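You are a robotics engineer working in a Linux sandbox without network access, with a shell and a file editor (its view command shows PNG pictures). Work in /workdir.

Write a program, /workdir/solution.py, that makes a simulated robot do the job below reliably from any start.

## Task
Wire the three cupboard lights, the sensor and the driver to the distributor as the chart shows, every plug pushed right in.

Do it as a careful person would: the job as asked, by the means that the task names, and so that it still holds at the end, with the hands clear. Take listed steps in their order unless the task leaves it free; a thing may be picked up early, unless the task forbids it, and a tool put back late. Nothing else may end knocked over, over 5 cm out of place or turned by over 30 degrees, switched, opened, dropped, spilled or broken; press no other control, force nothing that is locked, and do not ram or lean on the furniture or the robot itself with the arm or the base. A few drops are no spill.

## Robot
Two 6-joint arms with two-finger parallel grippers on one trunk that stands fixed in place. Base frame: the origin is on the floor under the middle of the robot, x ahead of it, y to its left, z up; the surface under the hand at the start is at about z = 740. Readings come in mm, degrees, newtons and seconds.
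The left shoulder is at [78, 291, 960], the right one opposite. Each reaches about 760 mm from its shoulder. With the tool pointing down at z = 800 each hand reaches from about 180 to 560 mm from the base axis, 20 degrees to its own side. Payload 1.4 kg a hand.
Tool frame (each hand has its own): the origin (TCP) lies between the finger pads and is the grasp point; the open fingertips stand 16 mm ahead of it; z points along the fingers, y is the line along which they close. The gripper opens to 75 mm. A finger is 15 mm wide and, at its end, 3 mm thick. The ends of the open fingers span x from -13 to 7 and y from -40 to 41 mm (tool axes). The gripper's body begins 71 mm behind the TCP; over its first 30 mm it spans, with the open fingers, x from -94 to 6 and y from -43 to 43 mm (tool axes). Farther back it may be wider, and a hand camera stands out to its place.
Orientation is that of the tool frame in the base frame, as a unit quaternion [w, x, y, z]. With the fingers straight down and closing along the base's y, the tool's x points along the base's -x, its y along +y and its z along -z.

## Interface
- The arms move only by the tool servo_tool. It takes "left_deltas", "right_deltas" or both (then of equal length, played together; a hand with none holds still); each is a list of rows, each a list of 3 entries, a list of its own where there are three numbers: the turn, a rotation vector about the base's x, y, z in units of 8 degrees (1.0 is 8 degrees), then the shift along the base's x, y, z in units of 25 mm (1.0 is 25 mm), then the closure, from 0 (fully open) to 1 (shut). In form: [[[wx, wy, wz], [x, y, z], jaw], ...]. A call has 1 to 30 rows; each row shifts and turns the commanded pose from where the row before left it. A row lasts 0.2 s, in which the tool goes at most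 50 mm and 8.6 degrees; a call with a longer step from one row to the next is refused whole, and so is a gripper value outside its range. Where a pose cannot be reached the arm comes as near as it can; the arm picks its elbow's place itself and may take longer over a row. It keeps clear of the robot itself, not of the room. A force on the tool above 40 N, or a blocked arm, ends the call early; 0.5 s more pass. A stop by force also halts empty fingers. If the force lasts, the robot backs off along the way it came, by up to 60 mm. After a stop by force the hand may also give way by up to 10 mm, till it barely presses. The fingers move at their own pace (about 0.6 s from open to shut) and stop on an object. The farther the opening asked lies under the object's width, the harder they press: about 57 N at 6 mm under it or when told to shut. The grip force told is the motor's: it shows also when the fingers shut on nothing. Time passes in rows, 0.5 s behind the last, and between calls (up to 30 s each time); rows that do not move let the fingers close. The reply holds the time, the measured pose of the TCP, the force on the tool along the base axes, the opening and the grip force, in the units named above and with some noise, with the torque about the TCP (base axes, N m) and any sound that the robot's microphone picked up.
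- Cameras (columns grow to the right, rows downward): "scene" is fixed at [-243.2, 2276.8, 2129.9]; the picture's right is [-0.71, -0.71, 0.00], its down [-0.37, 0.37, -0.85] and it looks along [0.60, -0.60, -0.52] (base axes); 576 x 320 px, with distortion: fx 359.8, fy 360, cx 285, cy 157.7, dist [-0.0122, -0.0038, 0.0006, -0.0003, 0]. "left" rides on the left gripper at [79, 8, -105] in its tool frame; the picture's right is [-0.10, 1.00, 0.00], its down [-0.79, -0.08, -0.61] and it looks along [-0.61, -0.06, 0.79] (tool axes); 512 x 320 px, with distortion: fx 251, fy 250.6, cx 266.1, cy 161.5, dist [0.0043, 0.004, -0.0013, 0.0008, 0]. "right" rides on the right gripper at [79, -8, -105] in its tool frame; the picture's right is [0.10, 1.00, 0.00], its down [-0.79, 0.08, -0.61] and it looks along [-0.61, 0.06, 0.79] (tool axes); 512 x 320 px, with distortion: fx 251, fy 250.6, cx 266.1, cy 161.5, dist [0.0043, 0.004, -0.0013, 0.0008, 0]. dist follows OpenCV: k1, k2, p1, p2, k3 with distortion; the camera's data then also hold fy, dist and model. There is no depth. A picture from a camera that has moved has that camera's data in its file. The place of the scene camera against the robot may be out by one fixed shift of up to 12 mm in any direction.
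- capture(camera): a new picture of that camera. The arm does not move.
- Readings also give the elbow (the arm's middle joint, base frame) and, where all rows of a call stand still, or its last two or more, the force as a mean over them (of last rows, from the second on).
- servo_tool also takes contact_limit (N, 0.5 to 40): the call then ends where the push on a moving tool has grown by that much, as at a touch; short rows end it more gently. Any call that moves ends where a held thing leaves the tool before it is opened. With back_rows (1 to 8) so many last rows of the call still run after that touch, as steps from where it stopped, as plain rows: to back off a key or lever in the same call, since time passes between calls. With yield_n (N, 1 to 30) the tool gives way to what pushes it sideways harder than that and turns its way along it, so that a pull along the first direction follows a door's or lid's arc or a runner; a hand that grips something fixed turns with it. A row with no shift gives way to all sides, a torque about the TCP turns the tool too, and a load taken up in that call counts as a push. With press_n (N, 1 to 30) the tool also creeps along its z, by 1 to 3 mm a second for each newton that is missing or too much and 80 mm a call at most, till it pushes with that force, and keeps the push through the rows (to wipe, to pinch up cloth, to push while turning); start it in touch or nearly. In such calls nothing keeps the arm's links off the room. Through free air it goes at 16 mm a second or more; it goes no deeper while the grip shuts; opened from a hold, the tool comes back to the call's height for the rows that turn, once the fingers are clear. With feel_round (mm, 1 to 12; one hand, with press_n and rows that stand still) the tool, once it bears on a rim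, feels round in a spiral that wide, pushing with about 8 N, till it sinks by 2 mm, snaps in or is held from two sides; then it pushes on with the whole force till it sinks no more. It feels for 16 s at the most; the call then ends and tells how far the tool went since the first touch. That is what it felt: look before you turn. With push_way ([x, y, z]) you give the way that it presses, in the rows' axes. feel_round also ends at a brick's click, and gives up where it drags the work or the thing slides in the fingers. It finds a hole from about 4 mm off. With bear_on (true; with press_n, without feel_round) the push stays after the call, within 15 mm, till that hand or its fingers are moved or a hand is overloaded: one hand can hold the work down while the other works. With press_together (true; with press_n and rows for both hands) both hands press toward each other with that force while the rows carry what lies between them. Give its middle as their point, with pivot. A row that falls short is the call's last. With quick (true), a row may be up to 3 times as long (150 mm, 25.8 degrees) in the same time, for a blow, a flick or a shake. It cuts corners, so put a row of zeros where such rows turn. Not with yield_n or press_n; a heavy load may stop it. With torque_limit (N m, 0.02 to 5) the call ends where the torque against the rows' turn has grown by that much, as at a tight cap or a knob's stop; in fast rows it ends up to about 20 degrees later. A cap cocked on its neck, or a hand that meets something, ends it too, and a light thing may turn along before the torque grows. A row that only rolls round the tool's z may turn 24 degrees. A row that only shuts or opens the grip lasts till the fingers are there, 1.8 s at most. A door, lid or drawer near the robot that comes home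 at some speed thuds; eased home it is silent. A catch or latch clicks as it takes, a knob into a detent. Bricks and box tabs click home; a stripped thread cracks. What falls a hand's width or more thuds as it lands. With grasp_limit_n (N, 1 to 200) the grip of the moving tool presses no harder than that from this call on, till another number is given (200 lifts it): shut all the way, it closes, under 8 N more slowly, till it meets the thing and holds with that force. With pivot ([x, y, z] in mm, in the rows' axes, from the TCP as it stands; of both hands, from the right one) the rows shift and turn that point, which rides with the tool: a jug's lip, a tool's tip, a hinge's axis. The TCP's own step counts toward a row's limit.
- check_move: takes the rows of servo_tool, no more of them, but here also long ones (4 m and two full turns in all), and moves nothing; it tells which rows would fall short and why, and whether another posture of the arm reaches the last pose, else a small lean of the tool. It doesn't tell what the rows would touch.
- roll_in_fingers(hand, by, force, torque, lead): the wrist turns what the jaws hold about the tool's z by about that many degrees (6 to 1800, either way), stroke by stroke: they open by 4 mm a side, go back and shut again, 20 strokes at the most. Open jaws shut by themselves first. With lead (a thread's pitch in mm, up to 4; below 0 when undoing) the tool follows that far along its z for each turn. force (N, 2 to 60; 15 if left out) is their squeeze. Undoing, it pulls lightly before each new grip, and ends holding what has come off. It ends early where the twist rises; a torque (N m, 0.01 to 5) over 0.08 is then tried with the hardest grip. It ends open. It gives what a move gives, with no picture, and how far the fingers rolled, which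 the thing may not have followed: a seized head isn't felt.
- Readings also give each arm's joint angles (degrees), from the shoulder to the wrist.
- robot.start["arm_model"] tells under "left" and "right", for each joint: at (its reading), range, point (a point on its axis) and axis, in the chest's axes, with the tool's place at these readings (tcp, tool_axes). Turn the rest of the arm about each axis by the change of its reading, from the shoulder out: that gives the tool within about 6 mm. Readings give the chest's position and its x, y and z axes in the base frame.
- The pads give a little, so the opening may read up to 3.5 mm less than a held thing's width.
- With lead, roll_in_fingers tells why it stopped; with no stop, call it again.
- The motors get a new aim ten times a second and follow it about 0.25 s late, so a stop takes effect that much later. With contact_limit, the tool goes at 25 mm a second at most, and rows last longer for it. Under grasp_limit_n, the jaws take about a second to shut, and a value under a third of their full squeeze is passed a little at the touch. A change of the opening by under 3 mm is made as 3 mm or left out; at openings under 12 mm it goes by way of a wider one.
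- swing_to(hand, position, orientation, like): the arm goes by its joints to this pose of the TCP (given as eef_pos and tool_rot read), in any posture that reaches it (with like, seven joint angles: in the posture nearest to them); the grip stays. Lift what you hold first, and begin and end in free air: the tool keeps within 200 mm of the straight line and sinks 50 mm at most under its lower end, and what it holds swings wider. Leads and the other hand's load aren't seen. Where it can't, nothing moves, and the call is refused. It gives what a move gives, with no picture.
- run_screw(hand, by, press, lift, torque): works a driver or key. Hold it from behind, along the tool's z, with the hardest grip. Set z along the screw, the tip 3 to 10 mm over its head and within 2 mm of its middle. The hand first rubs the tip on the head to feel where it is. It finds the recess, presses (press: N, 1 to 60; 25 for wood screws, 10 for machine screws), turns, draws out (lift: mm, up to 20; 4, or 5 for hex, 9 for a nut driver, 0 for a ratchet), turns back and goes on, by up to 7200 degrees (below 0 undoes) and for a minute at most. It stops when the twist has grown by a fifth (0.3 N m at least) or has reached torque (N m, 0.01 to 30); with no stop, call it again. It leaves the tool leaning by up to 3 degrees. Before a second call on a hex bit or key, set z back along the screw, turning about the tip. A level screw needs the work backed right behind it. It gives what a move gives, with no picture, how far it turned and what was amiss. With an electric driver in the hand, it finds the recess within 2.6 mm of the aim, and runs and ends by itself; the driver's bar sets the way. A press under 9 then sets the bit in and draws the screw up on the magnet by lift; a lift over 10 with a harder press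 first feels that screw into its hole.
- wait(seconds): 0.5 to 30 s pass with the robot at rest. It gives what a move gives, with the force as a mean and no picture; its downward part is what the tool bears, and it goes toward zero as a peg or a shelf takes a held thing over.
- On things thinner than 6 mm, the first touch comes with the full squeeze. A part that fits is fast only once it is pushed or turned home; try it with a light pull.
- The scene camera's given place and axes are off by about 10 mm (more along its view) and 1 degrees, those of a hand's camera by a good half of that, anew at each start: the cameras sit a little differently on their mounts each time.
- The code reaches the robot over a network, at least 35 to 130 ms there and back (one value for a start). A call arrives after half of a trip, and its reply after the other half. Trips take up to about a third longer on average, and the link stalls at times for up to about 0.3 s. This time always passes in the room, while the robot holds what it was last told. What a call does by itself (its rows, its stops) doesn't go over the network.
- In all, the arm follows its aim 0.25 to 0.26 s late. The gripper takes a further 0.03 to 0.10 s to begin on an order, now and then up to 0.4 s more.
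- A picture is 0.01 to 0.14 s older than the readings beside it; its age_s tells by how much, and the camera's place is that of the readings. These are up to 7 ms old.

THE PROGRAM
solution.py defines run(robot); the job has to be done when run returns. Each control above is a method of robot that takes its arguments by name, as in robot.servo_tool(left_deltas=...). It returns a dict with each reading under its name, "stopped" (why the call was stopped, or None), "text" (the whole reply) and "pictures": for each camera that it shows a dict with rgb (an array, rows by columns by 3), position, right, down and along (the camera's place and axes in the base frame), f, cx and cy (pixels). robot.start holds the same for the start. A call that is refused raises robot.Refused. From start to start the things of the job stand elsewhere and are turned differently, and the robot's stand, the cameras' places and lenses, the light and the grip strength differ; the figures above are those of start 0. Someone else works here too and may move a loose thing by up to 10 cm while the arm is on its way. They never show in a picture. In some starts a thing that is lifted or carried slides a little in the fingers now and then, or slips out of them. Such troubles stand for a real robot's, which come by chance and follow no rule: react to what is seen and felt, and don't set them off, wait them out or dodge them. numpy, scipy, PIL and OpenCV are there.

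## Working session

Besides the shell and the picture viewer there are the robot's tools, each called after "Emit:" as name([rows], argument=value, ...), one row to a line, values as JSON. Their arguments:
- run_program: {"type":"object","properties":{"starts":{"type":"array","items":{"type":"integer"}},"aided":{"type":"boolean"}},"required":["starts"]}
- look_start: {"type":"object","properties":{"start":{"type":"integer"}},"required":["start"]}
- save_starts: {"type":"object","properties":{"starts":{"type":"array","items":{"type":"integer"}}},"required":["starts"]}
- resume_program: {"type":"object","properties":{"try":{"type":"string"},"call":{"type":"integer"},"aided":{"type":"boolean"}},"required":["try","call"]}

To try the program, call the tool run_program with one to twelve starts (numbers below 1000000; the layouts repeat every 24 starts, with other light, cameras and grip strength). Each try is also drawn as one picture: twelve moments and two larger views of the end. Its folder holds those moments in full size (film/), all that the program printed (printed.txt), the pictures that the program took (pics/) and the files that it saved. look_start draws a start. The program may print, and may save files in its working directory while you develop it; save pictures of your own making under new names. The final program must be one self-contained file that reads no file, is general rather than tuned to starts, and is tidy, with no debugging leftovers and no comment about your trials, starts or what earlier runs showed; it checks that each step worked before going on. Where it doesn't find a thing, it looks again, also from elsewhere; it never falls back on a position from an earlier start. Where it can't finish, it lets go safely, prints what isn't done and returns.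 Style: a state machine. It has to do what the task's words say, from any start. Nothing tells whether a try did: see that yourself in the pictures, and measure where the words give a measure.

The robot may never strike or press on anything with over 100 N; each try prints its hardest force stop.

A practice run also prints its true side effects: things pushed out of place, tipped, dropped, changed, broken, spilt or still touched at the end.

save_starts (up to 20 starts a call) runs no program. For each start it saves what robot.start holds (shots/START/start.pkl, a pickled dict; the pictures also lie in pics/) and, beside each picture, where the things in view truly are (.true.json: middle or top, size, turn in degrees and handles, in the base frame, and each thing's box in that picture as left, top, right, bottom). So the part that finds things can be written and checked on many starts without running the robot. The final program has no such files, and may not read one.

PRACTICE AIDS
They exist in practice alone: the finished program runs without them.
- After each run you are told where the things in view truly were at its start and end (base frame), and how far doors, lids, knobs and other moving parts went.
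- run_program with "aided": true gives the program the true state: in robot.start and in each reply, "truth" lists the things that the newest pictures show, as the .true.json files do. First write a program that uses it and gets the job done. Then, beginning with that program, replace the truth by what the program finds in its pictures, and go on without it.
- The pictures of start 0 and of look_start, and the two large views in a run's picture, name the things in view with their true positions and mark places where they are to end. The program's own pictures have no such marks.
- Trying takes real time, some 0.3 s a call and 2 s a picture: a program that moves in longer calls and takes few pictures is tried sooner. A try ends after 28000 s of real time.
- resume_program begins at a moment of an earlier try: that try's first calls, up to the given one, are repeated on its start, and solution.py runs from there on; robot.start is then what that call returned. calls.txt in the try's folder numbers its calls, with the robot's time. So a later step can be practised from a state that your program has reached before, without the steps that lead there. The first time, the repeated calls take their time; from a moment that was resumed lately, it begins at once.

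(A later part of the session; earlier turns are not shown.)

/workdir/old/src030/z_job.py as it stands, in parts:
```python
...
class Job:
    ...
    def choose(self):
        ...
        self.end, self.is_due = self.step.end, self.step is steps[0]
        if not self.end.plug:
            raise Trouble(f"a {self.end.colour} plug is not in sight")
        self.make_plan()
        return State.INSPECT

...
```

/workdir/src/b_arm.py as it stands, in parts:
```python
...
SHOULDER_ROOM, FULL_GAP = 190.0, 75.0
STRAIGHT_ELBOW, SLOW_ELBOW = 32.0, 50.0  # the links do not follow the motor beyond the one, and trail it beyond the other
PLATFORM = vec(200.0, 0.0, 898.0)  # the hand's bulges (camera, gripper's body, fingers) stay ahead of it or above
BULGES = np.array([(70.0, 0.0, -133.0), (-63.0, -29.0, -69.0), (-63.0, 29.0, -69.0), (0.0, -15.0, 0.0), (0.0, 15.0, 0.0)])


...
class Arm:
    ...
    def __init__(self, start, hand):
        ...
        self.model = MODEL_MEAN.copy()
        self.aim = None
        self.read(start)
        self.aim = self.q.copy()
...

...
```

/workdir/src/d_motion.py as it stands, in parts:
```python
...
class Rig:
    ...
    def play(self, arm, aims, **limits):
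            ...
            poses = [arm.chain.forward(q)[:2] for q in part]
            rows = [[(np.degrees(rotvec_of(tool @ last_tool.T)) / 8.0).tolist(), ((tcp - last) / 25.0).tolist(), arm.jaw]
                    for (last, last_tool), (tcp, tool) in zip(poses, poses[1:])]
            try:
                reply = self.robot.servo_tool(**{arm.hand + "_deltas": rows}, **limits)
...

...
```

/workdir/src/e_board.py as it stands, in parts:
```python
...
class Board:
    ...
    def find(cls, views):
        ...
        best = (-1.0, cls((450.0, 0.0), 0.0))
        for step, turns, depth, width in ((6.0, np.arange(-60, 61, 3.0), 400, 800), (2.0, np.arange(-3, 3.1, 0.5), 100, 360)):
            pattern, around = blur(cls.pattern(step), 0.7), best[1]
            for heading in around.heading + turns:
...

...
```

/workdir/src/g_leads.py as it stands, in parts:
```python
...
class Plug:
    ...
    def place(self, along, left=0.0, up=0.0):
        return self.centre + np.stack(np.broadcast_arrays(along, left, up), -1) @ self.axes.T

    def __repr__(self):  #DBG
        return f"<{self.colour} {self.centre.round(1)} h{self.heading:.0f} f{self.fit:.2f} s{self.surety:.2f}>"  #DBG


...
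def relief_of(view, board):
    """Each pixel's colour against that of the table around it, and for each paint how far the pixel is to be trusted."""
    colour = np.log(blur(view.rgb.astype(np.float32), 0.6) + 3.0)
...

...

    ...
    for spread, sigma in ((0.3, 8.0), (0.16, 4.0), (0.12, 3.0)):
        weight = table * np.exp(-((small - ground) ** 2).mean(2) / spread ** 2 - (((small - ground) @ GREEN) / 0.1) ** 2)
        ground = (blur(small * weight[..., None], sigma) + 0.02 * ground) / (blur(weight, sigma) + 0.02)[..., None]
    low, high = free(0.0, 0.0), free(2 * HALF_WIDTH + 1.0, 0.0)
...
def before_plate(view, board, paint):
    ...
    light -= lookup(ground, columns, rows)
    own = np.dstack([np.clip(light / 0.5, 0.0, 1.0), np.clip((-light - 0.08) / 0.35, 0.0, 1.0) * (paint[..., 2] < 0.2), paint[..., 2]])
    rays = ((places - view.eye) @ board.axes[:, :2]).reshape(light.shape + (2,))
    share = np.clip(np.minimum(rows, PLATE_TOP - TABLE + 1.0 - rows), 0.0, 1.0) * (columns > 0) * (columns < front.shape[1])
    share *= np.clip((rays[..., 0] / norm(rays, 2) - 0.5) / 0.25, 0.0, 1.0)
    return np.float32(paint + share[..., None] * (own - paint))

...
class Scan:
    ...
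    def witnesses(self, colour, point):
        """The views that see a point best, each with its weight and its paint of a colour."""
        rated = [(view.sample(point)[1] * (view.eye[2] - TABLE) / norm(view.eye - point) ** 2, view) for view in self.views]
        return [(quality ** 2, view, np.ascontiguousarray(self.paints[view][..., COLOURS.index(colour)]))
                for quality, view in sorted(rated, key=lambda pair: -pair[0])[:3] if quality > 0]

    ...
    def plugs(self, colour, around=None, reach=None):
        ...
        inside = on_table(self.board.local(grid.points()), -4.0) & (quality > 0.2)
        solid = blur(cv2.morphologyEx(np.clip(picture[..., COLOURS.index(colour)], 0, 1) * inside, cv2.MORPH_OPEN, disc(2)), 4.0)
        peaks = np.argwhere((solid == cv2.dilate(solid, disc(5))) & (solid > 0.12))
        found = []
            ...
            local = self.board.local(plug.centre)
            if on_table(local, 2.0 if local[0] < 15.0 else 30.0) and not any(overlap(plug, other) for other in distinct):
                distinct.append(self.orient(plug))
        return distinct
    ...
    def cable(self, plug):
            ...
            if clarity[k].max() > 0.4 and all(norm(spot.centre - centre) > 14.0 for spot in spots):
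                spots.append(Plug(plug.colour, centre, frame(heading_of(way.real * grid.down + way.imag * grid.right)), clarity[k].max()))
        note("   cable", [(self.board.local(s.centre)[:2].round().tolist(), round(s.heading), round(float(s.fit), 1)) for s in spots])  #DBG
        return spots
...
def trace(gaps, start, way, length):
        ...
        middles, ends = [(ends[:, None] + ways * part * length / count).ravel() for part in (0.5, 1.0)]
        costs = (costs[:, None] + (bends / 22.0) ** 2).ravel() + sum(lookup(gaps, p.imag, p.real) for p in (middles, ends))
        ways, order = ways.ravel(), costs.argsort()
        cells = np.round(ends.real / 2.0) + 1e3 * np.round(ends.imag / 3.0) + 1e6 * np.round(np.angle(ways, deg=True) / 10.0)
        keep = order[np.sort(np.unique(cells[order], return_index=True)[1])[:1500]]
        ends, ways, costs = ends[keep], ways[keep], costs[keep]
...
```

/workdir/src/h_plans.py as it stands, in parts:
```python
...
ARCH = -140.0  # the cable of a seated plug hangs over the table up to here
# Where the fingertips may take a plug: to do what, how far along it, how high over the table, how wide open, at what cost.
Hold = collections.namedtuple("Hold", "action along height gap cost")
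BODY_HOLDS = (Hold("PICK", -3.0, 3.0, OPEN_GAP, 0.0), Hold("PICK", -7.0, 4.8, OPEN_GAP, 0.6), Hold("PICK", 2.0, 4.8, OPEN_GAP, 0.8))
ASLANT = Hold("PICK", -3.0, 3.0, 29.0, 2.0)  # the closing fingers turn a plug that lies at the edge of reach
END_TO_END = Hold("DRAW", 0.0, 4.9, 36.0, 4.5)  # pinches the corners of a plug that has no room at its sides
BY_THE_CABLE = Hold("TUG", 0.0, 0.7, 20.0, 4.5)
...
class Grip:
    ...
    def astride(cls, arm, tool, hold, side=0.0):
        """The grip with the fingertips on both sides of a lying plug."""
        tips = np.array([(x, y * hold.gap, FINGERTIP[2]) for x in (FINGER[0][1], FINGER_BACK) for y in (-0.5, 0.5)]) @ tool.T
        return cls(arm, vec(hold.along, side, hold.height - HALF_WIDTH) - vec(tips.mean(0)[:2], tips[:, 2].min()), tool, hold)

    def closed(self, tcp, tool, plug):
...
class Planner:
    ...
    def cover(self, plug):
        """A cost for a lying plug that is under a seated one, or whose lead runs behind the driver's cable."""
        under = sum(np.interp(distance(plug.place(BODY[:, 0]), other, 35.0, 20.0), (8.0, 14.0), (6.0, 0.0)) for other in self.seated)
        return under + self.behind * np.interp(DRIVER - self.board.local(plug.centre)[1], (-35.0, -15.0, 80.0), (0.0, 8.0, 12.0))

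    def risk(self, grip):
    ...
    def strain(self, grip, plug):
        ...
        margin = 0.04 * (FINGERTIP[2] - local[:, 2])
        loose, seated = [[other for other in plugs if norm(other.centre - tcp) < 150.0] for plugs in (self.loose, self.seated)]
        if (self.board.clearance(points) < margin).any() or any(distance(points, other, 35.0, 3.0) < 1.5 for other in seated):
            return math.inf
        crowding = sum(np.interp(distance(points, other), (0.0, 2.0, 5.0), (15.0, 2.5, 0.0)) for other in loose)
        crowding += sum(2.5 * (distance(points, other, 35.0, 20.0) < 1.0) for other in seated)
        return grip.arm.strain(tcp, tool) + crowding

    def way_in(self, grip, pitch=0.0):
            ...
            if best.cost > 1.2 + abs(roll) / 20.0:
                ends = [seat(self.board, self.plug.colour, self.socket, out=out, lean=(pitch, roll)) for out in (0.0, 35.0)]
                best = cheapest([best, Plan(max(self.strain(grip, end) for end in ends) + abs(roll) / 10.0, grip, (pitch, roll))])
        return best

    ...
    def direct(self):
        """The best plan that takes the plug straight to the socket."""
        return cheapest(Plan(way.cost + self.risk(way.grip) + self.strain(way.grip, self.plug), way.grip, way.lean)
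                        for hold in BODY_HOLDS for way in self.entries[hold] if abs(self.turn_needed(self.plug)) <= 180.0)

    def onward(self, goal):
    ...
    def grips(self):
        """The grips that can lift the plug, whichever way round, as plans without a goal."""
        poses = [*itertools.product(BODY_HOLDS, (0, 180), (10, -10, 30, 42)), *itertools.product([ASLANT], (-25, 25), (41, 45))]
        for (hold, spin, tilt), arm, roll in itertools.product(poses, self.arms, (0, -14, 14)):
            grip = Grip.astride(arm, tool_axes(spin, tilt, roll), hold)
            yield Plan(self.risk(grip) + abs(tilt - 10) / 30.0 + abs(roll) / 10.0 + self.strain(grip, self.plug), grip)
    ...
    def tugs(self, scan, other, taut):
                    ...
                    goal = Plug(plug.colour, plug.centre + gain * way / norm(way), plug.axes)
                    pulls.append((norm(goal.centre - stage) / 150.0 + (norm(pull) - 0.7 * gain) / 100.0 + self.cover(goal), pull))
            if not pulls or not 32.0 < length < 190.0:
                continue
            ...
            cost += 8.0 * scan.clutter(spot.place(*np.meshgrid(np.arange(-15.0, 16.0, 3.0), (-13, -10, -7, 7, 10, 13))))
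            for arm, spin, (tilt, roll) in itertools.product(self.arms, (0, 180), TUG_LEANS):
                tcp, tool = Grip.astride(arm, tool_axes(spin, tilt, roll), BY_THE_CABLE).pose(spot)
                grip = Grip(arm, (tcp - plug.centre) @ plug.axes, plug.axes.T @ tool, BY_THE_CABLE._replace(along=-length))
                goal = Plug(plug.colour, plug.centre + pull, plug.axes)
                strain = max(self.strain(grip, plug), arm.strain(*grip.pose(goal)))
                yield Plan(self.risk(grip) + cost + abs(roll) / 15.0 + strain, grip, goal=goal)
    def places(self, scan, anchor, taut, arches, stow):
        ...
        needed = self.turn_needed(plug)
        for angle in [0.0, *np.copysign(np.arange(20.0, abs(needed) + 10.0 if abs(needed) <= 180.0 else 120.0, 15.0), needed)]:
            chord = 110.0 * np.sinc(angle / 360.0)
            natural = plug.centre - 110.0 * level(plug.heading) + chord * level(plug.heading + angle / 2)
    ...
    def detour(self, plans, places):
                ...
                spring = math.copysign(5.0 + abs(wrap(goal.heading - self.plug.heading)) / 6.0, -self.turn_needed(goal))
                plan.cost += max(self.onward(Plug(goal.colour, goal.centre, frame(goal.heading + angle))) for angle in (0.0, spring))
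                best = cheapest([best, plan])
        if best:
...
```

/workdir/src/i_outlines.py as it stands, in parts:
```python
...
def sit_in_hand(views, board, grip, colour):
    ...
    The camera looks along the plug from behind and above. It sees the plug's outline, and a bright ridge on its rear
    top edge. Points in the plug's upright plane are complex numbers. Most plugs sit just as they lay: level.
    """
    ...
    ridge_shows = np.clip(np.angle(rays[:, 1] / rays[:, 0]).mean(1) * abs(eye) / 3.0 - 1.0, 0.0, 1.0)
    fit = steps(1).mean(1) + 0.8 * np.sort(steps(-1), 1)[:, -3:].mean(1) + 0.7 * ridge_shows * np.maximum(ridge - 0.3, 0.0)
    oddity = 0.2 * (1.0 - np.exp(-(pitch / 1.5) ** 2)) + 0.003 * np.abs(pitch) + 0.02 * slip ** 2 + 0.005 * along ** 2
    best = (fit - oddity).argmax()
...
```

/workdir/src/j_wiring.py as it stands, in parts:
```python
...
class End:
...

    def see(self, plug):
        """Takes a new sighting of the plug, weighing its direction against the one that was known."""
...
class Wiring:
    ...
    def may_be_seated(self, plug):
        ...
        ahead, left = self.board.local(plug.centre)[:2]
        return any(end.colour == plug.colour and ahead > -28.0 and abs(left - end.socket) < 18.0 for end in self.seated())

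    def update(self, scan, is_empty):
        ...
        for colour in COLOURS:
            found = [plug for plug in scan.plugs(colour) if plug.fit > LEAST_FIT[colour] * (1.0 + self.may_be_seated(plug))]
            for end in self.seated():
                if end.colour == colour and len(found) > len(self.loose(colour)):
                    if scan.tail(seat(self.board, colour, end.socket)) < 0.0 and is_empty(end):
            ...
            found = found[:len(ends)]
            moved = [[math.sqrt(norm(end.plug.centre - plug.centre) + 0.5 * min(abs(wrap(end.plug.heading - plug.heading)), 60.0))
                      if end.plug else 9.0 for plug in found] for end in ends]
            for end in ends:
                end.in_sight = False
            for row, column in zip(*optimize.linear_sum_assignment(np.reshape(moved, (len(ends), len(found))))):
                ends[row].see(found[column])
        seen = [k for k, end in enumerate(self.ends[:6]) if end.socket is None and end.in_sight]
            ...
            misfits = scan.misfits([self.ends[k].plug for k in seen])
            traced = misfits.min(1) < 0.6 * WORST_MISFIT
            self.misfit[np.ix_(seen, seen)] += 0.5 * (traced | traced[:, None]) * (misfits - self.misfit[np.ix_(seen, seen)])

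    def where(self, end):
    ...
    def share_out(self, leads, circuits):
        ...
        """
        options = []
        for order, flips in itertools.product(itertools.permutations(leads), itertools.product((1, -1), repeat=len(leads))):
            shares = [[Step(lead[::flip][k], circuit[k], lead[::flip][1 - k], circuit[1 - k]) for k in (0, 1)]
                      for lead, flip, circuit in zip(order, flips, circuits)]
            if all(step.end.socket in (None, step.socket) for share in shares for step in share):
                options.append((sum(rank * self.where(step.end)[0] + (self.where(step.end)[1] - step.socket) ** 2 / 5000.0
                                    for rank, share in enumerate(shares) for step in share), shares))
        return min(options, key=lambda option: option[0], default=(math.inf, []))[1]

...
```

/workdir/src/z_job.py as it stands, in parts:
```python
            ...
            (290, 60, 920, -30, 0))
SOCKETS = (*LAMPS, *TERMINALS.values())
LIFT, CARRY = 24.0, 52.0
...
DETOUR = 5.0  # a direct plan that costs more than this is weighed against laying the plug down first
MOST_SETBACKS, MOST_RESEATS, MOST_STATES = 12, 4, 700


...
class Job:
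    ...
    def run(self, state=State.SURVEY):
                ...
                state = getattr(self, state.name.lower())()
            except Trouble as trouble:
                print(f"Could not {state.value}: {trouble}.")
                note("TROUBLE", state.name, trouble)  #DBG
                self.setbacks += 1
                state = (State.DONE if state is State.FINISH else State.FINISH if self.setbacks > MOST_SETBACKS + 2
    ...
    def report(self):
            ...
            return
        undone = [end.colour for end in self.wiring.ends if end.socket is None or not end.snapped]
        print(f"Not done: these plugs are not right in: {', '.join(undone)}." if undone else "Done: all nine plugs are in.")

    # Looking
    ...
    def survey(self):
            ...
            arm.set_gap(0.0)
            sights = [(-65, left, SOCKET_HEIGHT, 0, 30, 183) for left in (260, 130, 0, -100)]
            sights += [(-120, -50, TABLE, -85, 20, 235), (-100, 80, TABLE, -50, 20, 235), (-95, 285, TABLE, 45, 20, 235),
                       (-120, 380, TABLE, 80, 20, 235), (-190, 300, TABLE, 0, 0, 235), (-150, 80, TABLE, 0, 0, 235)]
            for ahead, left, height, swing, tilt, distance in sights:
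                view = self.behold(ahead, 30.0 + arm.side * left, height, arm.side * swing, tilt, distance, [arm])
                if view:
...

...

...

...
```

```bash
cd /workdir && mkdir -p old/src034 && cp src/*.py old/src034/ && python3 - <<'E'
exec(open('/workdir/dev/ed.py').read())
edit('src/b_arm.py')
rep('''STRAIGHT_ELBOW, SLOW_ELBOW = 32.0, 50.0  # the links do not follow the motor beyond the one, and trail it beyond the other
''','''STRAIGHT_ELBOW, SLOW_ELBOW = 32.0, 50.0  # the links stop following the motor at the one, and trail it from the other
''')
rep('''BULGES = np.array([(70.0, 0.0, -133.0), (-63.0, -29.0, -69.0), (-63.0, 29.0, -69.0), (0.0, -15.0, 0.0), (0.0, 15.0, 0.0)])
''','''BULGES = np.array([(70, 0, -133), (-63, -29, -69), (-63, 29, -69), (0, -15, 0), (0, 15, 0)], float)
''')
rep('''        self.aim = None
        self.read(start)''','''        self.read(start)''')
edit('src/d_motion.py')
rep('''            rows = [[(np.degrees(rotvec_of(tool @ last_tool.T)) / 8.0).tolist(), ((tcp - last) / 25.0).tolist(), arm.jaw]
                    for (last, last_tool), (tcp, tool) in zip(poses, poses[1:])]
''','''            rows = [[(np.degrees(rotvec_of(tool @ rot.T)) / 8.0).tolist(), ((tcp - at) / 25.0).tolist(), arm.jaw]
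                    for (at, rot), (tcp, tool) in zip(poses, poses[1:])]
''')
edit('src/e_board.py')
rep('''        for step, turns, depth, width in ((6.0, np.arange(-60, 61, 3.0), 400, 800), (2.0, np.arange(-3, 3.1, 0.5), 100, 360)):
''','''        coarse, fine = (6.0, np.arange(-60, 61, 3.0), 400, 800), (2.0, np.arange(-3, 3.1, 0.5), 100, 360)
        for step, turns, depth, width in (coarse, fine):
''')
edit('src/g_leads.py')
rep('''self.axes.T



def on_table''','''self.axes.T


def on_table''')
rep('''    """Each pixel's colour against that of the table around it, and for each paint how far the pixel is to be trusted."""''',
    '''    """Each pixel's colour against that of the table around it, and for each paint how far to trust the pixel."""''')
rep('''        weight = table * np.exp(-((small - ground) ** 2).mean(2) / spread ** 2 - (((small - ground) @ GREEN) / 0.1) ** 2)
''','''        apart = small - ground
        weight = table * np.exp(-(apart ** 2).mean(2) / spread ** 2 - ((apart @ GREEN) / 0.1) ** 2)
''')
rep('''    own = np.dstack([np.clip(light / 0.5, 0.0, 1.0), np.clip((-light - 0.08) / 0.35, 0.0, 1.0) * (paint[..., 2] < 0.2), paint[..., 2]])
''','''    red = paint[..., 2]
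    own = np.dstack([np.clip(light / 0.5, 0.0, 1.0), np.clip((-light - 0.08) / 0.35, 0.0, 1.0) * (red < 0.2), red])
''')
rep('''    share = np.clip(np.minimum(rows, PLATE_TOP - TABLE + 1.0 - rows), 0.0, 1.0) * (columns > 0) * (columns < front.shape[1])
    share *= np.clip((rays[..., 0] / norm(rays, 2) - 0.5) / 0.25, 0.0, 1.0)
''','''    share = np.clip(np.minimum(rows, PLATE_TOP - TABLE + 1.0 - rows), 0.0, 1.0)
    share *= (columns > 0) * (columns < front.shape[1]) * np.clip((rays[..., 0] / norm(rays, 2) - 0.5) / 0.25, 0.0, 1.0)
''')
rep('''        rated = [(view.sample(point)[1] * (view.eye[2] - TABLE) / norm(view.eye - point) ** 2, view) for view in self.views]
''','''        rated = [(view.sample(point)[1] * (view.eye[2] - TABLE) / norm(view.eye - point) ** 2, view)
                 for view in self.views]
''')
rep('''        solid = blur(cv2.morphologyEx(np.clip(picture[..., COLOURS.index(colour)], 0, 1) * inside, cv2.MORPH_OPEN, disc(2)), 4.0)
''','''        paint = np.clip(picture[..., COLOURS.index(colour)], 0, 1) * inside
        solid = blur(cv2.morphologyEx(paint, cv2.MORPH_OPEN, disc(2)), 4.0)
''')
rep('''            if on_table(local, 2.0 if local[0] < 15.0 else 30.0) and not any(overlap(plug, other) for other in distinct):
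''','''            margin = 2.0 if local[0] < 15.0 else 30.0
            if on_table(local, margin) and not any(overlap(plug, other) for other in distinct):
''')
rep('''                spots.append(Plug(plug.colour, centre, frame(heading_of(way.real * grid.down + way.imag * grid.right)), clarity[k].max()))
''','''                heading = heading_of(way.real * grid.down + way.imag * grid.right)
                spots.append(Plug(plug.colour, centre, frame(heading), clarity[k].max()))
''')
rep('''        costs = (costs[:, None] + (bends / 22.0) ** 2).ravel() + sum(lookup(gaps, p.imag, p.real) for p in (middles, ends))
''','''        lacking = sum(lookup(gaps, places.imag, places.real) for places in (middles, ends))
        costs = (costs[:, None] + (bends / 22.0) ** 2).ravel() + lacking
''')
rep('''        cells = np.round(ends.real / 2.0) + 1e3 * np.round(ends.imag / 3.0) + 1e6 * np.round(np.angle(ways, deg=True) / 10.0)
''','''        cells = [1.0, 1e3, 1e6] @ np.round([ends.real / 2.0, ends.imag / 3.0, np.angle(ways, deg=True) / 10.0])
''')
edit('src/h_plans.py')
rep('''# Where the fingertips may take a plug: to do what, how far along it, how high over the table, how wide open, at what cost.
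''','''# Where the fingertips may take a plug: to do what, how far along it, how high up, how wide open, at what cost.
''')
rep('''BODY_HOLDS = (Hold("PICK", -3.0, 3.0, OPEN_GAP, 0.0), Hold("PICK", -7.0, 4.8, OPEN_GAP, 0.6), Hold("PICK", 2.0, 4.8, OPEN_GAP, 0.8))
''','''BODY_HOLDS = (Hold("PICK", -3.0, 3.0, OPEN_GAP, 0.0), Hold("PICK", -7.0, 4.8, OPEN_GAP, 0.6),
              Hold("PICK", 2.0, 4.8, OPEN_GAP, 0.8))
''')
rep('''        tips = np.array([(x, y * hold.gap, FINGERTIP[2]) for x in (FINGER[0][1], FINGER_BACK) for y in (-0.5, 0.5)]) @ tool.T
        return cls(arm, vec(hold.along, side, hold.height - HALF_WIDTH) - vec(tips.mean(0)[:2], tips[:, 2].min()), tool, hold)
''','''        tips = [(x, y * hold.gap, FINGERTIP[2]) for x in (FINGER[0][1], FINGER_BACK) for y in (-0.5, 0.5)] @ tool.T
        lowest = vec(tips.mean(0)[:2], tips[:, 2].min())
        return cls(arm, vec(hold.along, side, hold.height - HALF_WIDTH) - lowest, tool, hold)
''')
rep('''        under = sum(np.interp(distance(plug.place(BODY[:, 0]), other, 35.0, 20.0), (8.0, 14.0), (6.0, 0.0)) for other in self.seated)
        return under + self.behind * np.interp(DRIVER - self.board.local(plug.centre)[1], (-35.0, -15.0, 80.0), (0.0, 8.0, 12.0))
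''','''        body, beyond = plug.place(BODY[:, 0]), DRIVER - self.board.local(plug.centre)[1]
        under = sum(np.interp(distance(body, other, 35.0, 20.0), (8.0, 14.0), (6.0, 0.0)) for other in self.seated)
        return under + self.behind * np.interp(beyond, (-35.0, -15.0, 80.0), (0.0, 8.0, 12.0))
''')
rep('''        loose, seated = [[other for other in plugs if norm(other.centre - tcp) < 150.0] for plugs in (self.loose, self.seated)]
        if (self.board.clearance(points) < margin).any() or any(distance(points, other, 35.0, 3.0) < 1.5 for other in seated):
            return math.inf
''','''        loose, seated = [[other for other in plugs if norm(other.centre - tcp) < 150.0]
                         for plugs in (self.loose, self.seated)]
        if ((self.board.clearance(points) < margin).any()
                or any(distance(points, other, 35.0, 3.0) < 1.5 for other in seated)):
            return math.inf
''')
rep('''                ends = [seat(self.board, self.plug.colour, self.socket, out=out, lean=(pitch, roll)) for out in (0.0, 35.0)]
                best = cheapest([best, Plan(max(self.strain(grip, end) for end in ends) + abs(roll) / 10.0, grip, (pitch, roll))])
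''','''                lean = (pitch, roll)
                ends = [seat(self.board, self.plug.colour, self.socket, out=out, lean=lean) for out in (0.0, 35.0)]
                strain = max(self.strain(grip, end) for end in ends)
                best = cheapest([best, Plan(strain + abs(roll) / 10.0, grip, lean)])
''')
rep('''        return cheapest(Plan(way.cost + self.risk(way.grip) + self.strain(way.grip, self.plug), way.grip, way.lean)
                        for hold in BODY_HOLDS for way in self.entries[hold] if abs(self.turn_needed(self.plug)) <= 180.0)
''','''        ways = itertools.chain(*self.entries.values()) if abs(self.turn_needed(self.plug)) <= 180.0 else []
        return cheapest(Plan(way.cost + self.risk(way.grip) + self.strain(way.grip, self.plug), way.grip, way.lean)
                        for way in ways)
''')
rep('''        poses = [*itertools.product(BODY_HOLDS, (0, 180), (10, -10, 30, 42)), *itertools.product([ASLANT], (-25, 25), (41, 45))]
''','''        poses = [*itertools.product(BODY_HOLDS, (0, 180), (10, -10, 30, 42)),
                 *itertools.product([ASLANT], (-25, 25), (41, 45))]
''')
rep('''                    pulls.append((norm(goal.centre - stage) / 150.0 + (norm(pull) - 0.7 * gain) / 100.0 + self.cover(goal), pull))
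''','''                    waste = norm(pull) - 0.7 * gain
                    pulls.append((norm(goal.centre - stage) / 150.0 + waste / 100.0 + self.cover(goal), pull))
''')
rep('''            for arm, spin, (tilt, roll) in itertools.product(self.arms, (0, 180), TUG_LEANS):
                tcp, tool = Grip.astride(arm, tool_axes(spin, tilt, roll), BY_THE_CABLE).pose(spot)
                grip = Grip(arm, (tcp - plug.centre) @ plug.axes, plug.axes.T @ tool, BY_THE_CABLE._replace(along=-length))
                goal = Plug(plug.colour, plug.centre + pull, plug.axes)
''','''            hold, goal = BY_THE_CABLE._replace(along=-length), Plug(plug.colour, plug.centre + pull, plug.axes)
            for arm, spin, (tilt, roll) in itertools.product(self.arms, (0, 180), TUG_LEANS):
                tcp, tool = Grip.astride(arm, tool_axes(spin, tilt, roll), BY_THE_CABLE).pose(spot)
                grip = Grip(arm, (tcp - plug.centre) @ plug.axes, plug.axes.T @ tool, hold)
''')
rep('''        for angle in [0.0, *np.copysign(np.arange(20.0, abs(needed) + 10.0 if abs(needed) <= 180.0 else 120.0, 15.0), needed)]:
''','''        widest = abs(needed) + 10.0 if abs(needed) <= 180.0 else 120.0
        for angle in [0.0, *np.copysign(np.arange(20.0, widest, 15.0), needed)]:
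''')
rep('''                plan.cost += max(self.onward(Plug(goal.colour, goal.centre, frame(goal.heading + angle))) for angle in (0.0, spring))
''','''                sprung = Plug(goal.colour, goal.centre, frame(goal.heading + spring))
                plan.cost += max(self.onward(goal), self.onward(sprung))
''')
edit('src/i_outlines.py')
rep('''    fit = steps(1).mean(1) + 0.8 * np.sort(steps(-1), 1)[:, -3:].mean(1) + 0.7 * ridge_shows * np.maximum(ridge - 0.3, 0.0)
''','''    outline = steps(1).mean(1) + 0.8 * np.sort(steps(-1), 1)[:, -3:].mean(1)
    fit = outline + 0.7 * ridge_shows * np.maximum(ridge - 0.3, 0.0)
''')
rep('''Most plugs sit just as they lay: level."""''' if False else '''Most plugs sit just as they lay: level.''','''In doubt it sits as it lay: level.''')
edit('src/j_wiring.py')
rep('''        return any(end.colour == plug.colour and ahead > -28.0 and abs(left - end.socket) < 18.0 for end in self.seated())
''','''        sockets = [end.socket for end in self.seated() if end.colour == plug.colour]
        return ahead > -28.0 and any(abs(left - socket) < 18.0 for socket in sockets)
''')
rep('''            found = [plug for plug in scan.plugs(colour) if plug.fit > LEAST_FIT[colour] * (1.0 + self.may_be_seated(plug))]
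''','''            found = [plug for plug in scan.plugs(colour)
                     if plug.fit > LEAST_FIT[colour] * (1.0 + self.may_be_seated(plug))]
''')
rep('''            moved = [[math.sqrt(norm(end.plug.centre - plug.centre) + 0.5 * min(abs(wrap(end.plug.heading - plug.heading)), 60.0))
                      if end.plug else 9.0 for plug in found] for end in ends]
            for end in ends:
                end.in_sight = False
            for row, column in zip(*optimize.linear_sum_assignment(np.reshape(moved, (len(ends), len(found))))):
''','''            doubts = np.reshape([end.doubt(plug) for end in ends for plug in found], (len(ends), len(found)))
            for end in ends:
                end.in_sight = False
            for row, column in zip(*optimize.linear_sum_assignment(doubts)):
''')
rep('''    def see(self, plug):''','''    def doubt(self, plug):
        """A cost for taking a plug to be this end's, by how far it would have moved and turned."""
        if not self.plug:
            return 9.0
        turned = min(abs(wrap(self.plug.heading - plug.heading)), 60.0)
        return math.sqrt(norm(self.plug.centre - plug.centre) + 0.5 * turned)

    def see(self, plug):''')
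rep('''            traced = misfits.min(1) < 0.6 * WORST_MISFIT
            self.misfit[np.ix_(seen, seen)] += 0.5 * (traced | traced[:, None]) * (misfits - self.misfit[np.ix_(seen, seen)])
''','''            traced, pairs = misfits.min(1) < 0.6 * WORST_MISFIT, np.ix_(seen, seen)
            self.misfit[pairs] += 0.5 * (traced | traced[:, None]) * (misfits - self.misfit[pairs])
''')
rep('''        options = []
        for order, flips in itertools.product(itertools.permutations(leads), itertools.product((1, -1), repeat=len(leads))):
''','''        options, ways_round = [], itertools.product((1, -1), repeat=len(leads))
        for order, flips in itertools.product(itertools.permutations(leads), ways_round):
''')
rep('''                options.append((sum(rank * self.where(step.end)[0] + (self.where(step.end)[1] - step.socket) ** 2 / 5000.0
                                    for rank, share in enumerate(shares) for step in share), shares))
''','''                cost = sum(rank * self.where(step.end)[0] + (self.where(step.end)[1] - step.socket) ** 2 / 5000.0
                           for rank, share in enumerate(shares) for step in share)
                options.append((cost, shares))
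''')
edit('src/z_job.py')
rep('''        undone = [end.colour for end in self.wiring.ends if end.socket is None or not end.snapped]
        print(f"Not done: these plugs are not right in: {', '.join(undone)}." if undone else "Done: all nine plugs are in.")
''','''        undone = ", ".join(end.colour for end in self.wiring.ends if end.socket is None or not end.snapped)
        print(f"Not done: these plugs are not right in: {undone}." if undone else "Done: all nine plugs are in.")
''')
rep('''            sights = [(-65, left, SOCKET_HEIGHT, 0, 30, 183) for left in (260, 130, 0, -100)]
            sights += [(-120, -50, TABLE, -85, 20, 235), (-100, 80, TABLE, -50, 20, 235), (-95, 285, TABLE, 45, 20, 235),
                       (-120, 380, TABLE, 80, 20, 235), (-190, 300, TABLE, 0, 0, 235), (-150, 80, TABLE, 0, 0, 235)]
            for ahead, left, height, swing, tilt, distance in sights:
''','''            for ahead, left, height, swing, tilt, distance in SURVEY_SIGHTS:
''')
rep('''SOCKETS = (*LAMPS''','''# Near views of the sockets and of the table, as (ahead, to the arm's own side, height, swing, tilt, distance).
SURVEY_SIGHTS = (*[(-65, side, SOCKET_HEIGHT, 0, 30, 183) for side in (260, 130, 0, -100)],
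                 (-120, -50, TABLE, -85, 20, 235), (-100, 80, TABLE, -50, 20, 235), (-95, 285, TABLE, 45, 20, 235),
                 (-120, 380, TABLE, 80, 20, 235), (-190, 300, TABLE, 0, 0, 235), (-150, 80, TABLE, 0, 0, 235))
# Views of the chart, as (left, swing, tilt, distance).
CHART_SIGHTS = ((220, 0, 52, 450), (205, 10, 58, 400), (240, -10, 55, 420), (220, 20, 50, 470))
SOCKETS = (*LAMPS''')
rep('''        for left, swing, tilt, distance in ((220, 0, 52, 450), (205, 10, 58, 400), (240, -10, 55, 420), (220, 20, 50, 470)):
''','''        for left, swing, tilt, distance in CHART_SIGHTS:
''')
rep('''        self.end.plug = self.end.plug or Plug(self.end.colour, self.board.place(-25.0, self.step.socket, TABLE), self.board.axes)
''','''        if not self.end.plug:
            self.end.plug = Plug(self.end.colour, self.board.place(-25.0, self.step.socket, TABLE), self.board.axes)
''')
rep('''        anchor = self.board.place(-45.0, self.step.other_socket, TABLE) if taut else other and other.place(-HALF_LENGTH - TAIL)
''','''        anchor = (self.board.place(-45.0, self.step.other_socket, TABLE) if taut
                  else other.place(-HALF_LENGTH - TAIL) if other else None)
''')
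rep('''            sightings += [(0.5 * norm(plug.centre - end.plug.centre) - 10.0 * plug.fit + handicap, plug) for plug in near]
''','''            sightings += [(0.5 * norm(plug.centre - end.plug.centre) - 10.0 * plug.fit + handicap, plug)
                          for plug in near]
''')
rep('''        return self.held.pose(seat(self.board, self.end.colour, self.step.socket + left, SOCKET_HEIGHT + up, out, self.plan.lean))
''','''        plug = seat(self.board, self.end.colour, self.step.socket + left, SOCKET_HEIGHT + up, out, self.plan.lean)
        return self.held.pose(plug)
''')
rep('''            peak, one_way, other_way = [rig.loaded(arm, spin @ tool, tip, force * ahead) for spin in (np.eye(3), rock, rock.T)]
''','''            peak, one_way, other_way = [rig.loaded(arm, spin @ tool, tip, force * ahead)
                                        for spin in (np.eye(3), rock, rock.T)]
''')
rep('''            self.put_down(grip, planner.detour([Plan(0.0, grip)], self.places(planner, stow=False)).goal or planner.plug)
''','''            plan = planner.detour([Plan(0.0, grip)], self.places(planner, stow=False))
            self.put_down(grip, plan.goal or planner.plug)
''')
rep('''MOST_SETBACKS, MOST_RESEATS, MOST_STATES = 12, 4, 700
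''','''MOST_SETBACKS, MOST_RESEATS, MOST_STATES = 30, 4, 700
UNUSABLE = (ValueError, IndexError, cv2.error)  # what comes of fitting something to a picture that does not show it
''')
rep('''            except Trouble as trouble:
''','''            except (Trouble, *UNUSABLE) as trouble:
''')
rep('''                note("TROUBLE", state.name, trouble)  #DBG
''','''                note("TROUBLE", state.name, trouble if isinstance(trouble, Trouble) else _tb.format_exc())  #DBG
''')
edit(None)
E
python3 dev/build.py final; awk 'length>120{print NR": "length": "$0}' solution.py; cat dev/dry.py
```

```text
2247 lines
1033: 121:     """Each pixel's colour against that of the table around it, and for each paint how far the pixel is to be trusted."""
1048: 121:         weight = table * np.exp(-((small - ground) ** 2).mean(2) / spread ** 2 - (((small - ground) @ GREEN) / 0.1) ** 2)
1094: 135:     own = np.dstack([np.clip(light / 0.5, 0.0, 1.0), np.clip((-light - 0.08) / 0.35, 0.0, 1.0) * (paint[..., 2] < 0.2), paint[..., 2]])
1096: 124:     share = np.clip(np.minimum(rows, PLATE_TOP - TABLE + 1.0 - rows), 0.0, 1.0) * (columns > 0) * (columns < front.shape[1])
1166: 124:         rated = [(view.sample(point)[1] * (view.eye[2] - TABLE) / norm(view.eye - point) ** 2, view) for view in self.views]
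1210: 129:         solid = blur(cv2.morphologyEx(np.clip(picture[..., COLOURS.index(colour)], 0, 1) * inside, cv2.MORPH_OPEN, disc(2)), 4.0)
1219: 121:             if on_table(local, 2.0 if local[0] < 15.0 else 30.0) and not any(overlap(plug, other) for other in distinct):
1245: 138:                 spots.append(Plug(plug.colour, centre, frame(heading_of(way.real * grid.down + way.imag * grid.right)), clarity[k].max()))
1277: 123:         costs = (costs[:, None] + (bends / 22.0) ** 2).ravel() + sum(lookup(gaps, p.imag, p.real) for p in (middles, ends))
1279: 125:         cells = np.round(ends.real / 2.0) + 1e3 * np.round(ends.imag / 3.0) + 1e6 * np.round(np.angle(ways, deg=True) / 10.0)
1297: 123: # Where the fingertips may take a plug: to do what, how far along it, how high over the table, how wide open, at what cost.
1299: 132: BODY_HOLDS = (Hold("PICK", -3.0, 3.0, OPEN_GAP, 0.0), Hold("PICK", -7.0, 4.8, OPEN_GAP, 0.6), Hold("PICK", 2.0, 4.8, OPEN_GAP, 0.8))
1330: 125:         tips = np.array([(x, y * hold.gap, FINGERTIP[2]) for x in (FINGER[0][1], FINGER_BACK) for y in (-0.5, 0.5)]) @ tool.T
1331: 126:         return cls(arm, vec(hold.along, side, hold.height - HALF_WIDTH) - vec(tips.mean(0)[:2], tips[:, 2].min()), tool, hold)
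1406: 133:         under = sum(np.interp(distance(plug.place(BODY[:, 0]), other, 35.0, 20.0), (8.0, 14.0), (6.0, 0.0)) for other in self.seated)
1407: 129:         return under + self.behind * np.interp(DRIVER - self.board.local(plug.centre)[1], (-35.0, -15.0, 80.0), (0.0, 8.0, 12.0))
1428: 127:         loose, seated = [[other for other in plugs if norm(other.centre - tcp) < 150.0] for plugs in (self.loose, self.seated)]
1429: 126:         if (self.board.clearance(points) < margin).any() or any(distance(points, other, 35.0, 3.0) < 1.5 for other in seated):
1440: 124:                 ends = [seat(self.board, self.plug.colour, self.socket, out=out, lean=(pitch, roll)) for out in (0.0, 35.0)]
1441: 130:                 best = cheapest([best, Plan(max(self.strain(grip, end) for end in ends) + abs(roll) / 10.0, grip, (pitch, roll))])
1454: 122:                         for hold in BODY_HOLDS for way in self.entries[hold] if abs(self.turn_needed(self.plug)) <= 180.0)
1463: 128:         poses = [*itertools.product(BODY_HOLDS, (0, 180), (10, -10, 30, 42)), *itertools.product([ASLANT], (-25, 25), (41, 45))]
1489: 130:                     pulls.append((norm(goal.centre - stage) / 150.0 + (norm(pull) - 0.7 * gain) / 100.0 + self.cover(goal), pull))
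1497: 123:                 grip = Grip(arm, (tcp - plug.centre) @ plug.axes, plug.axes.T @ tool, BY_THE_CABLE._replace(along=-length))
1510: 127:         for angle in [0.0, *np.copysign(np.arange(20.0, abs(needed) + 10.0 if abs(needed) <= 180.0 else 120.0, 15.0), needed)]:
1545: 133:                 plan.cost += max(self.onward(Plug(goal.colour, goal.centre, frame(goal.heading + angle))) for angle in (0.0, spring))
1601: 123:     fit = steps(1).mean(1) + 0.8 * np.sort(steps(-1), 1)[:, -3:].mean(1) + 0.7 * ridge_shows * np.maximum(ridge - 0.3, 0.0)
1681: 122:         return any(end.colour == plug.colour and ahead > -28.0 and abs(left - end.socket) < 18.0 for end in self.seated())
1689: 124:             found = [plug for plug in scan.plugs(colour) if plug.fit > LEAST_FIT[colour] * (1.0 + self.may_be_seated(plug))]
1696: 130:             moved = [[math.sqrt(norm(end.plug.centre - plug.centre) + 0.5 * min(abs(wrap(end.plug.heading - plug.heading)), 60.0))
1706: 125:             self.misfit[np.ix_(seen, seen)] += 0.5 * (traced | traced[:, None]) * (misfits - self.misfit[np.ix_(seen, seen)])
1720: 124:         for order, flips in itertools.product(itertools.permutations(leads), itertools.product((1, -1), repeat=len(leads))):
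1724: 122:                 options.append((sum(rank * self.where(step.end)[0] + (self.where(step.end)[1] - step.socket) ** 2 / 5000.0
1831: 124:         print(f"Not done: these plugs are not right in: {', '.join(undone)}." if undone else "Done: all nine plugs are in.")
1871: 121:             sights += [(-120, -50, TABLE, -85, 20, 235), (-100, 80, TABLE, -50, 20, 235), (-95, 285, TABLE, 45, 20, 235),
1889: 124:         for left, swing, tilt, distance in ((220, 0, 52, 450), (205, 10, 58, 400), (240, -10, 55, 420), (220, 20, 50, 470)):
1919: 129:         self.end.plug = self.end.plug or Plug(self.end.colour, self.board.place(-25.0, self.step.socket, TABLE), self.board.axes)
1941: 127:         anchor = self.board.place(-45.0, self.step.other_socket, TABLE) if taut else other and other.place(-HALF_LENGTH - TAIL)
1969: 122:             sightings += [(0.5 * norm(plug.centre - end.plug.centre) - 10.0 * plug.fit + handicap, plug) for plug in near]
2099: 130:         return self.held.pose(seat(self.board, self.end.colour, self.step.socket + left, SOCKET_HEIGHT + up, out, self.plan.lean))
2160: 127:             peak, one_way, other_way = [rig.loaded(arm, spin @ tool, tip, force * ahead) for spin in (np.eye(3), rock, rock.T)]
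2238: 121:             self.put_down(grip, planner.detour([Plan(0.0, grip)], self.places(planner, stow=False)).goal or planner.plug)
"""dry.py run n : thaws a snapshot with the current code and runs until the first call"""
import sys,types; sys.path.insert(0,'/workdir/dev'); import build
m=types.ModuleType('sol'); exec(compile(build.source(),'cur','exec'),m.__dict__)
d='/workdir/runs/'+sys.argv[1]; n=int(sys.argv[2]); rec=m._Rec(None,(d,n)); job,name=m._thaw(rec,d,n,(sys.argv+[None])[3])
try: job.run(m.State[name])
except m._End: pass
print('\n'.join(m._LOG))Traceback (most recent call last):
  File "<stdin>", line 23, in <module>
  File "<string>", line 9, in rep
AssertionError: (0, 'self.axes.T\n\n\n\ndef on_table')
```

```bash
cd /workdir && sed -n 26,36p src/g_leads.py; cat dev/ed.py; ls -t /tmp/bash_jobs.*/ | head -3; ls /tmp/bash_jobs.*/$(ls -t /tmp/bash_jobs.*/ | sed -n 2p); diff -rq old/src034 src
```

```text
        return heading_of(self.axes[:, 0])

    def place(self, along, left=0.0, up=0.0):
        return self.centre + np.stack(np.broadcast_arrays(along, left, up), -1) @ self.axes.T

    def __repr__(self):  #DBG
        return f"<{self.colour} {self.centre.round(1)} h{self.heading:.0f} f{self.fit:.2f} s{self.surety:.2f}>"  #DBG


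def on_table(local, margin=0.0):
    """Whether these places, in the board's frame, lie on the free part of the table."""
path=None
def edit(p):
    global s,path
    if path: open(path,'w').write(s)
    path=p and '/workdir/'+p
    if p: s=open(path).read()
def rep(a,b):
    global s
    assert s.count(a)==1,(s.count(a),a)
    s=s.replace(a,b)
def between(a,b,new):
    global s
    i=s.index(a); j=s.index(b,i); s=s[:i]+new+s[j:]
fbfbf427c576
fbfbf427c576
Files old/src034/b_arm.py and src/b_arm.py differ
Files old/src034/d_motion.py and src/d_motion.py differ
Files old/src034/e_board.py and src/e_board.py differ
```

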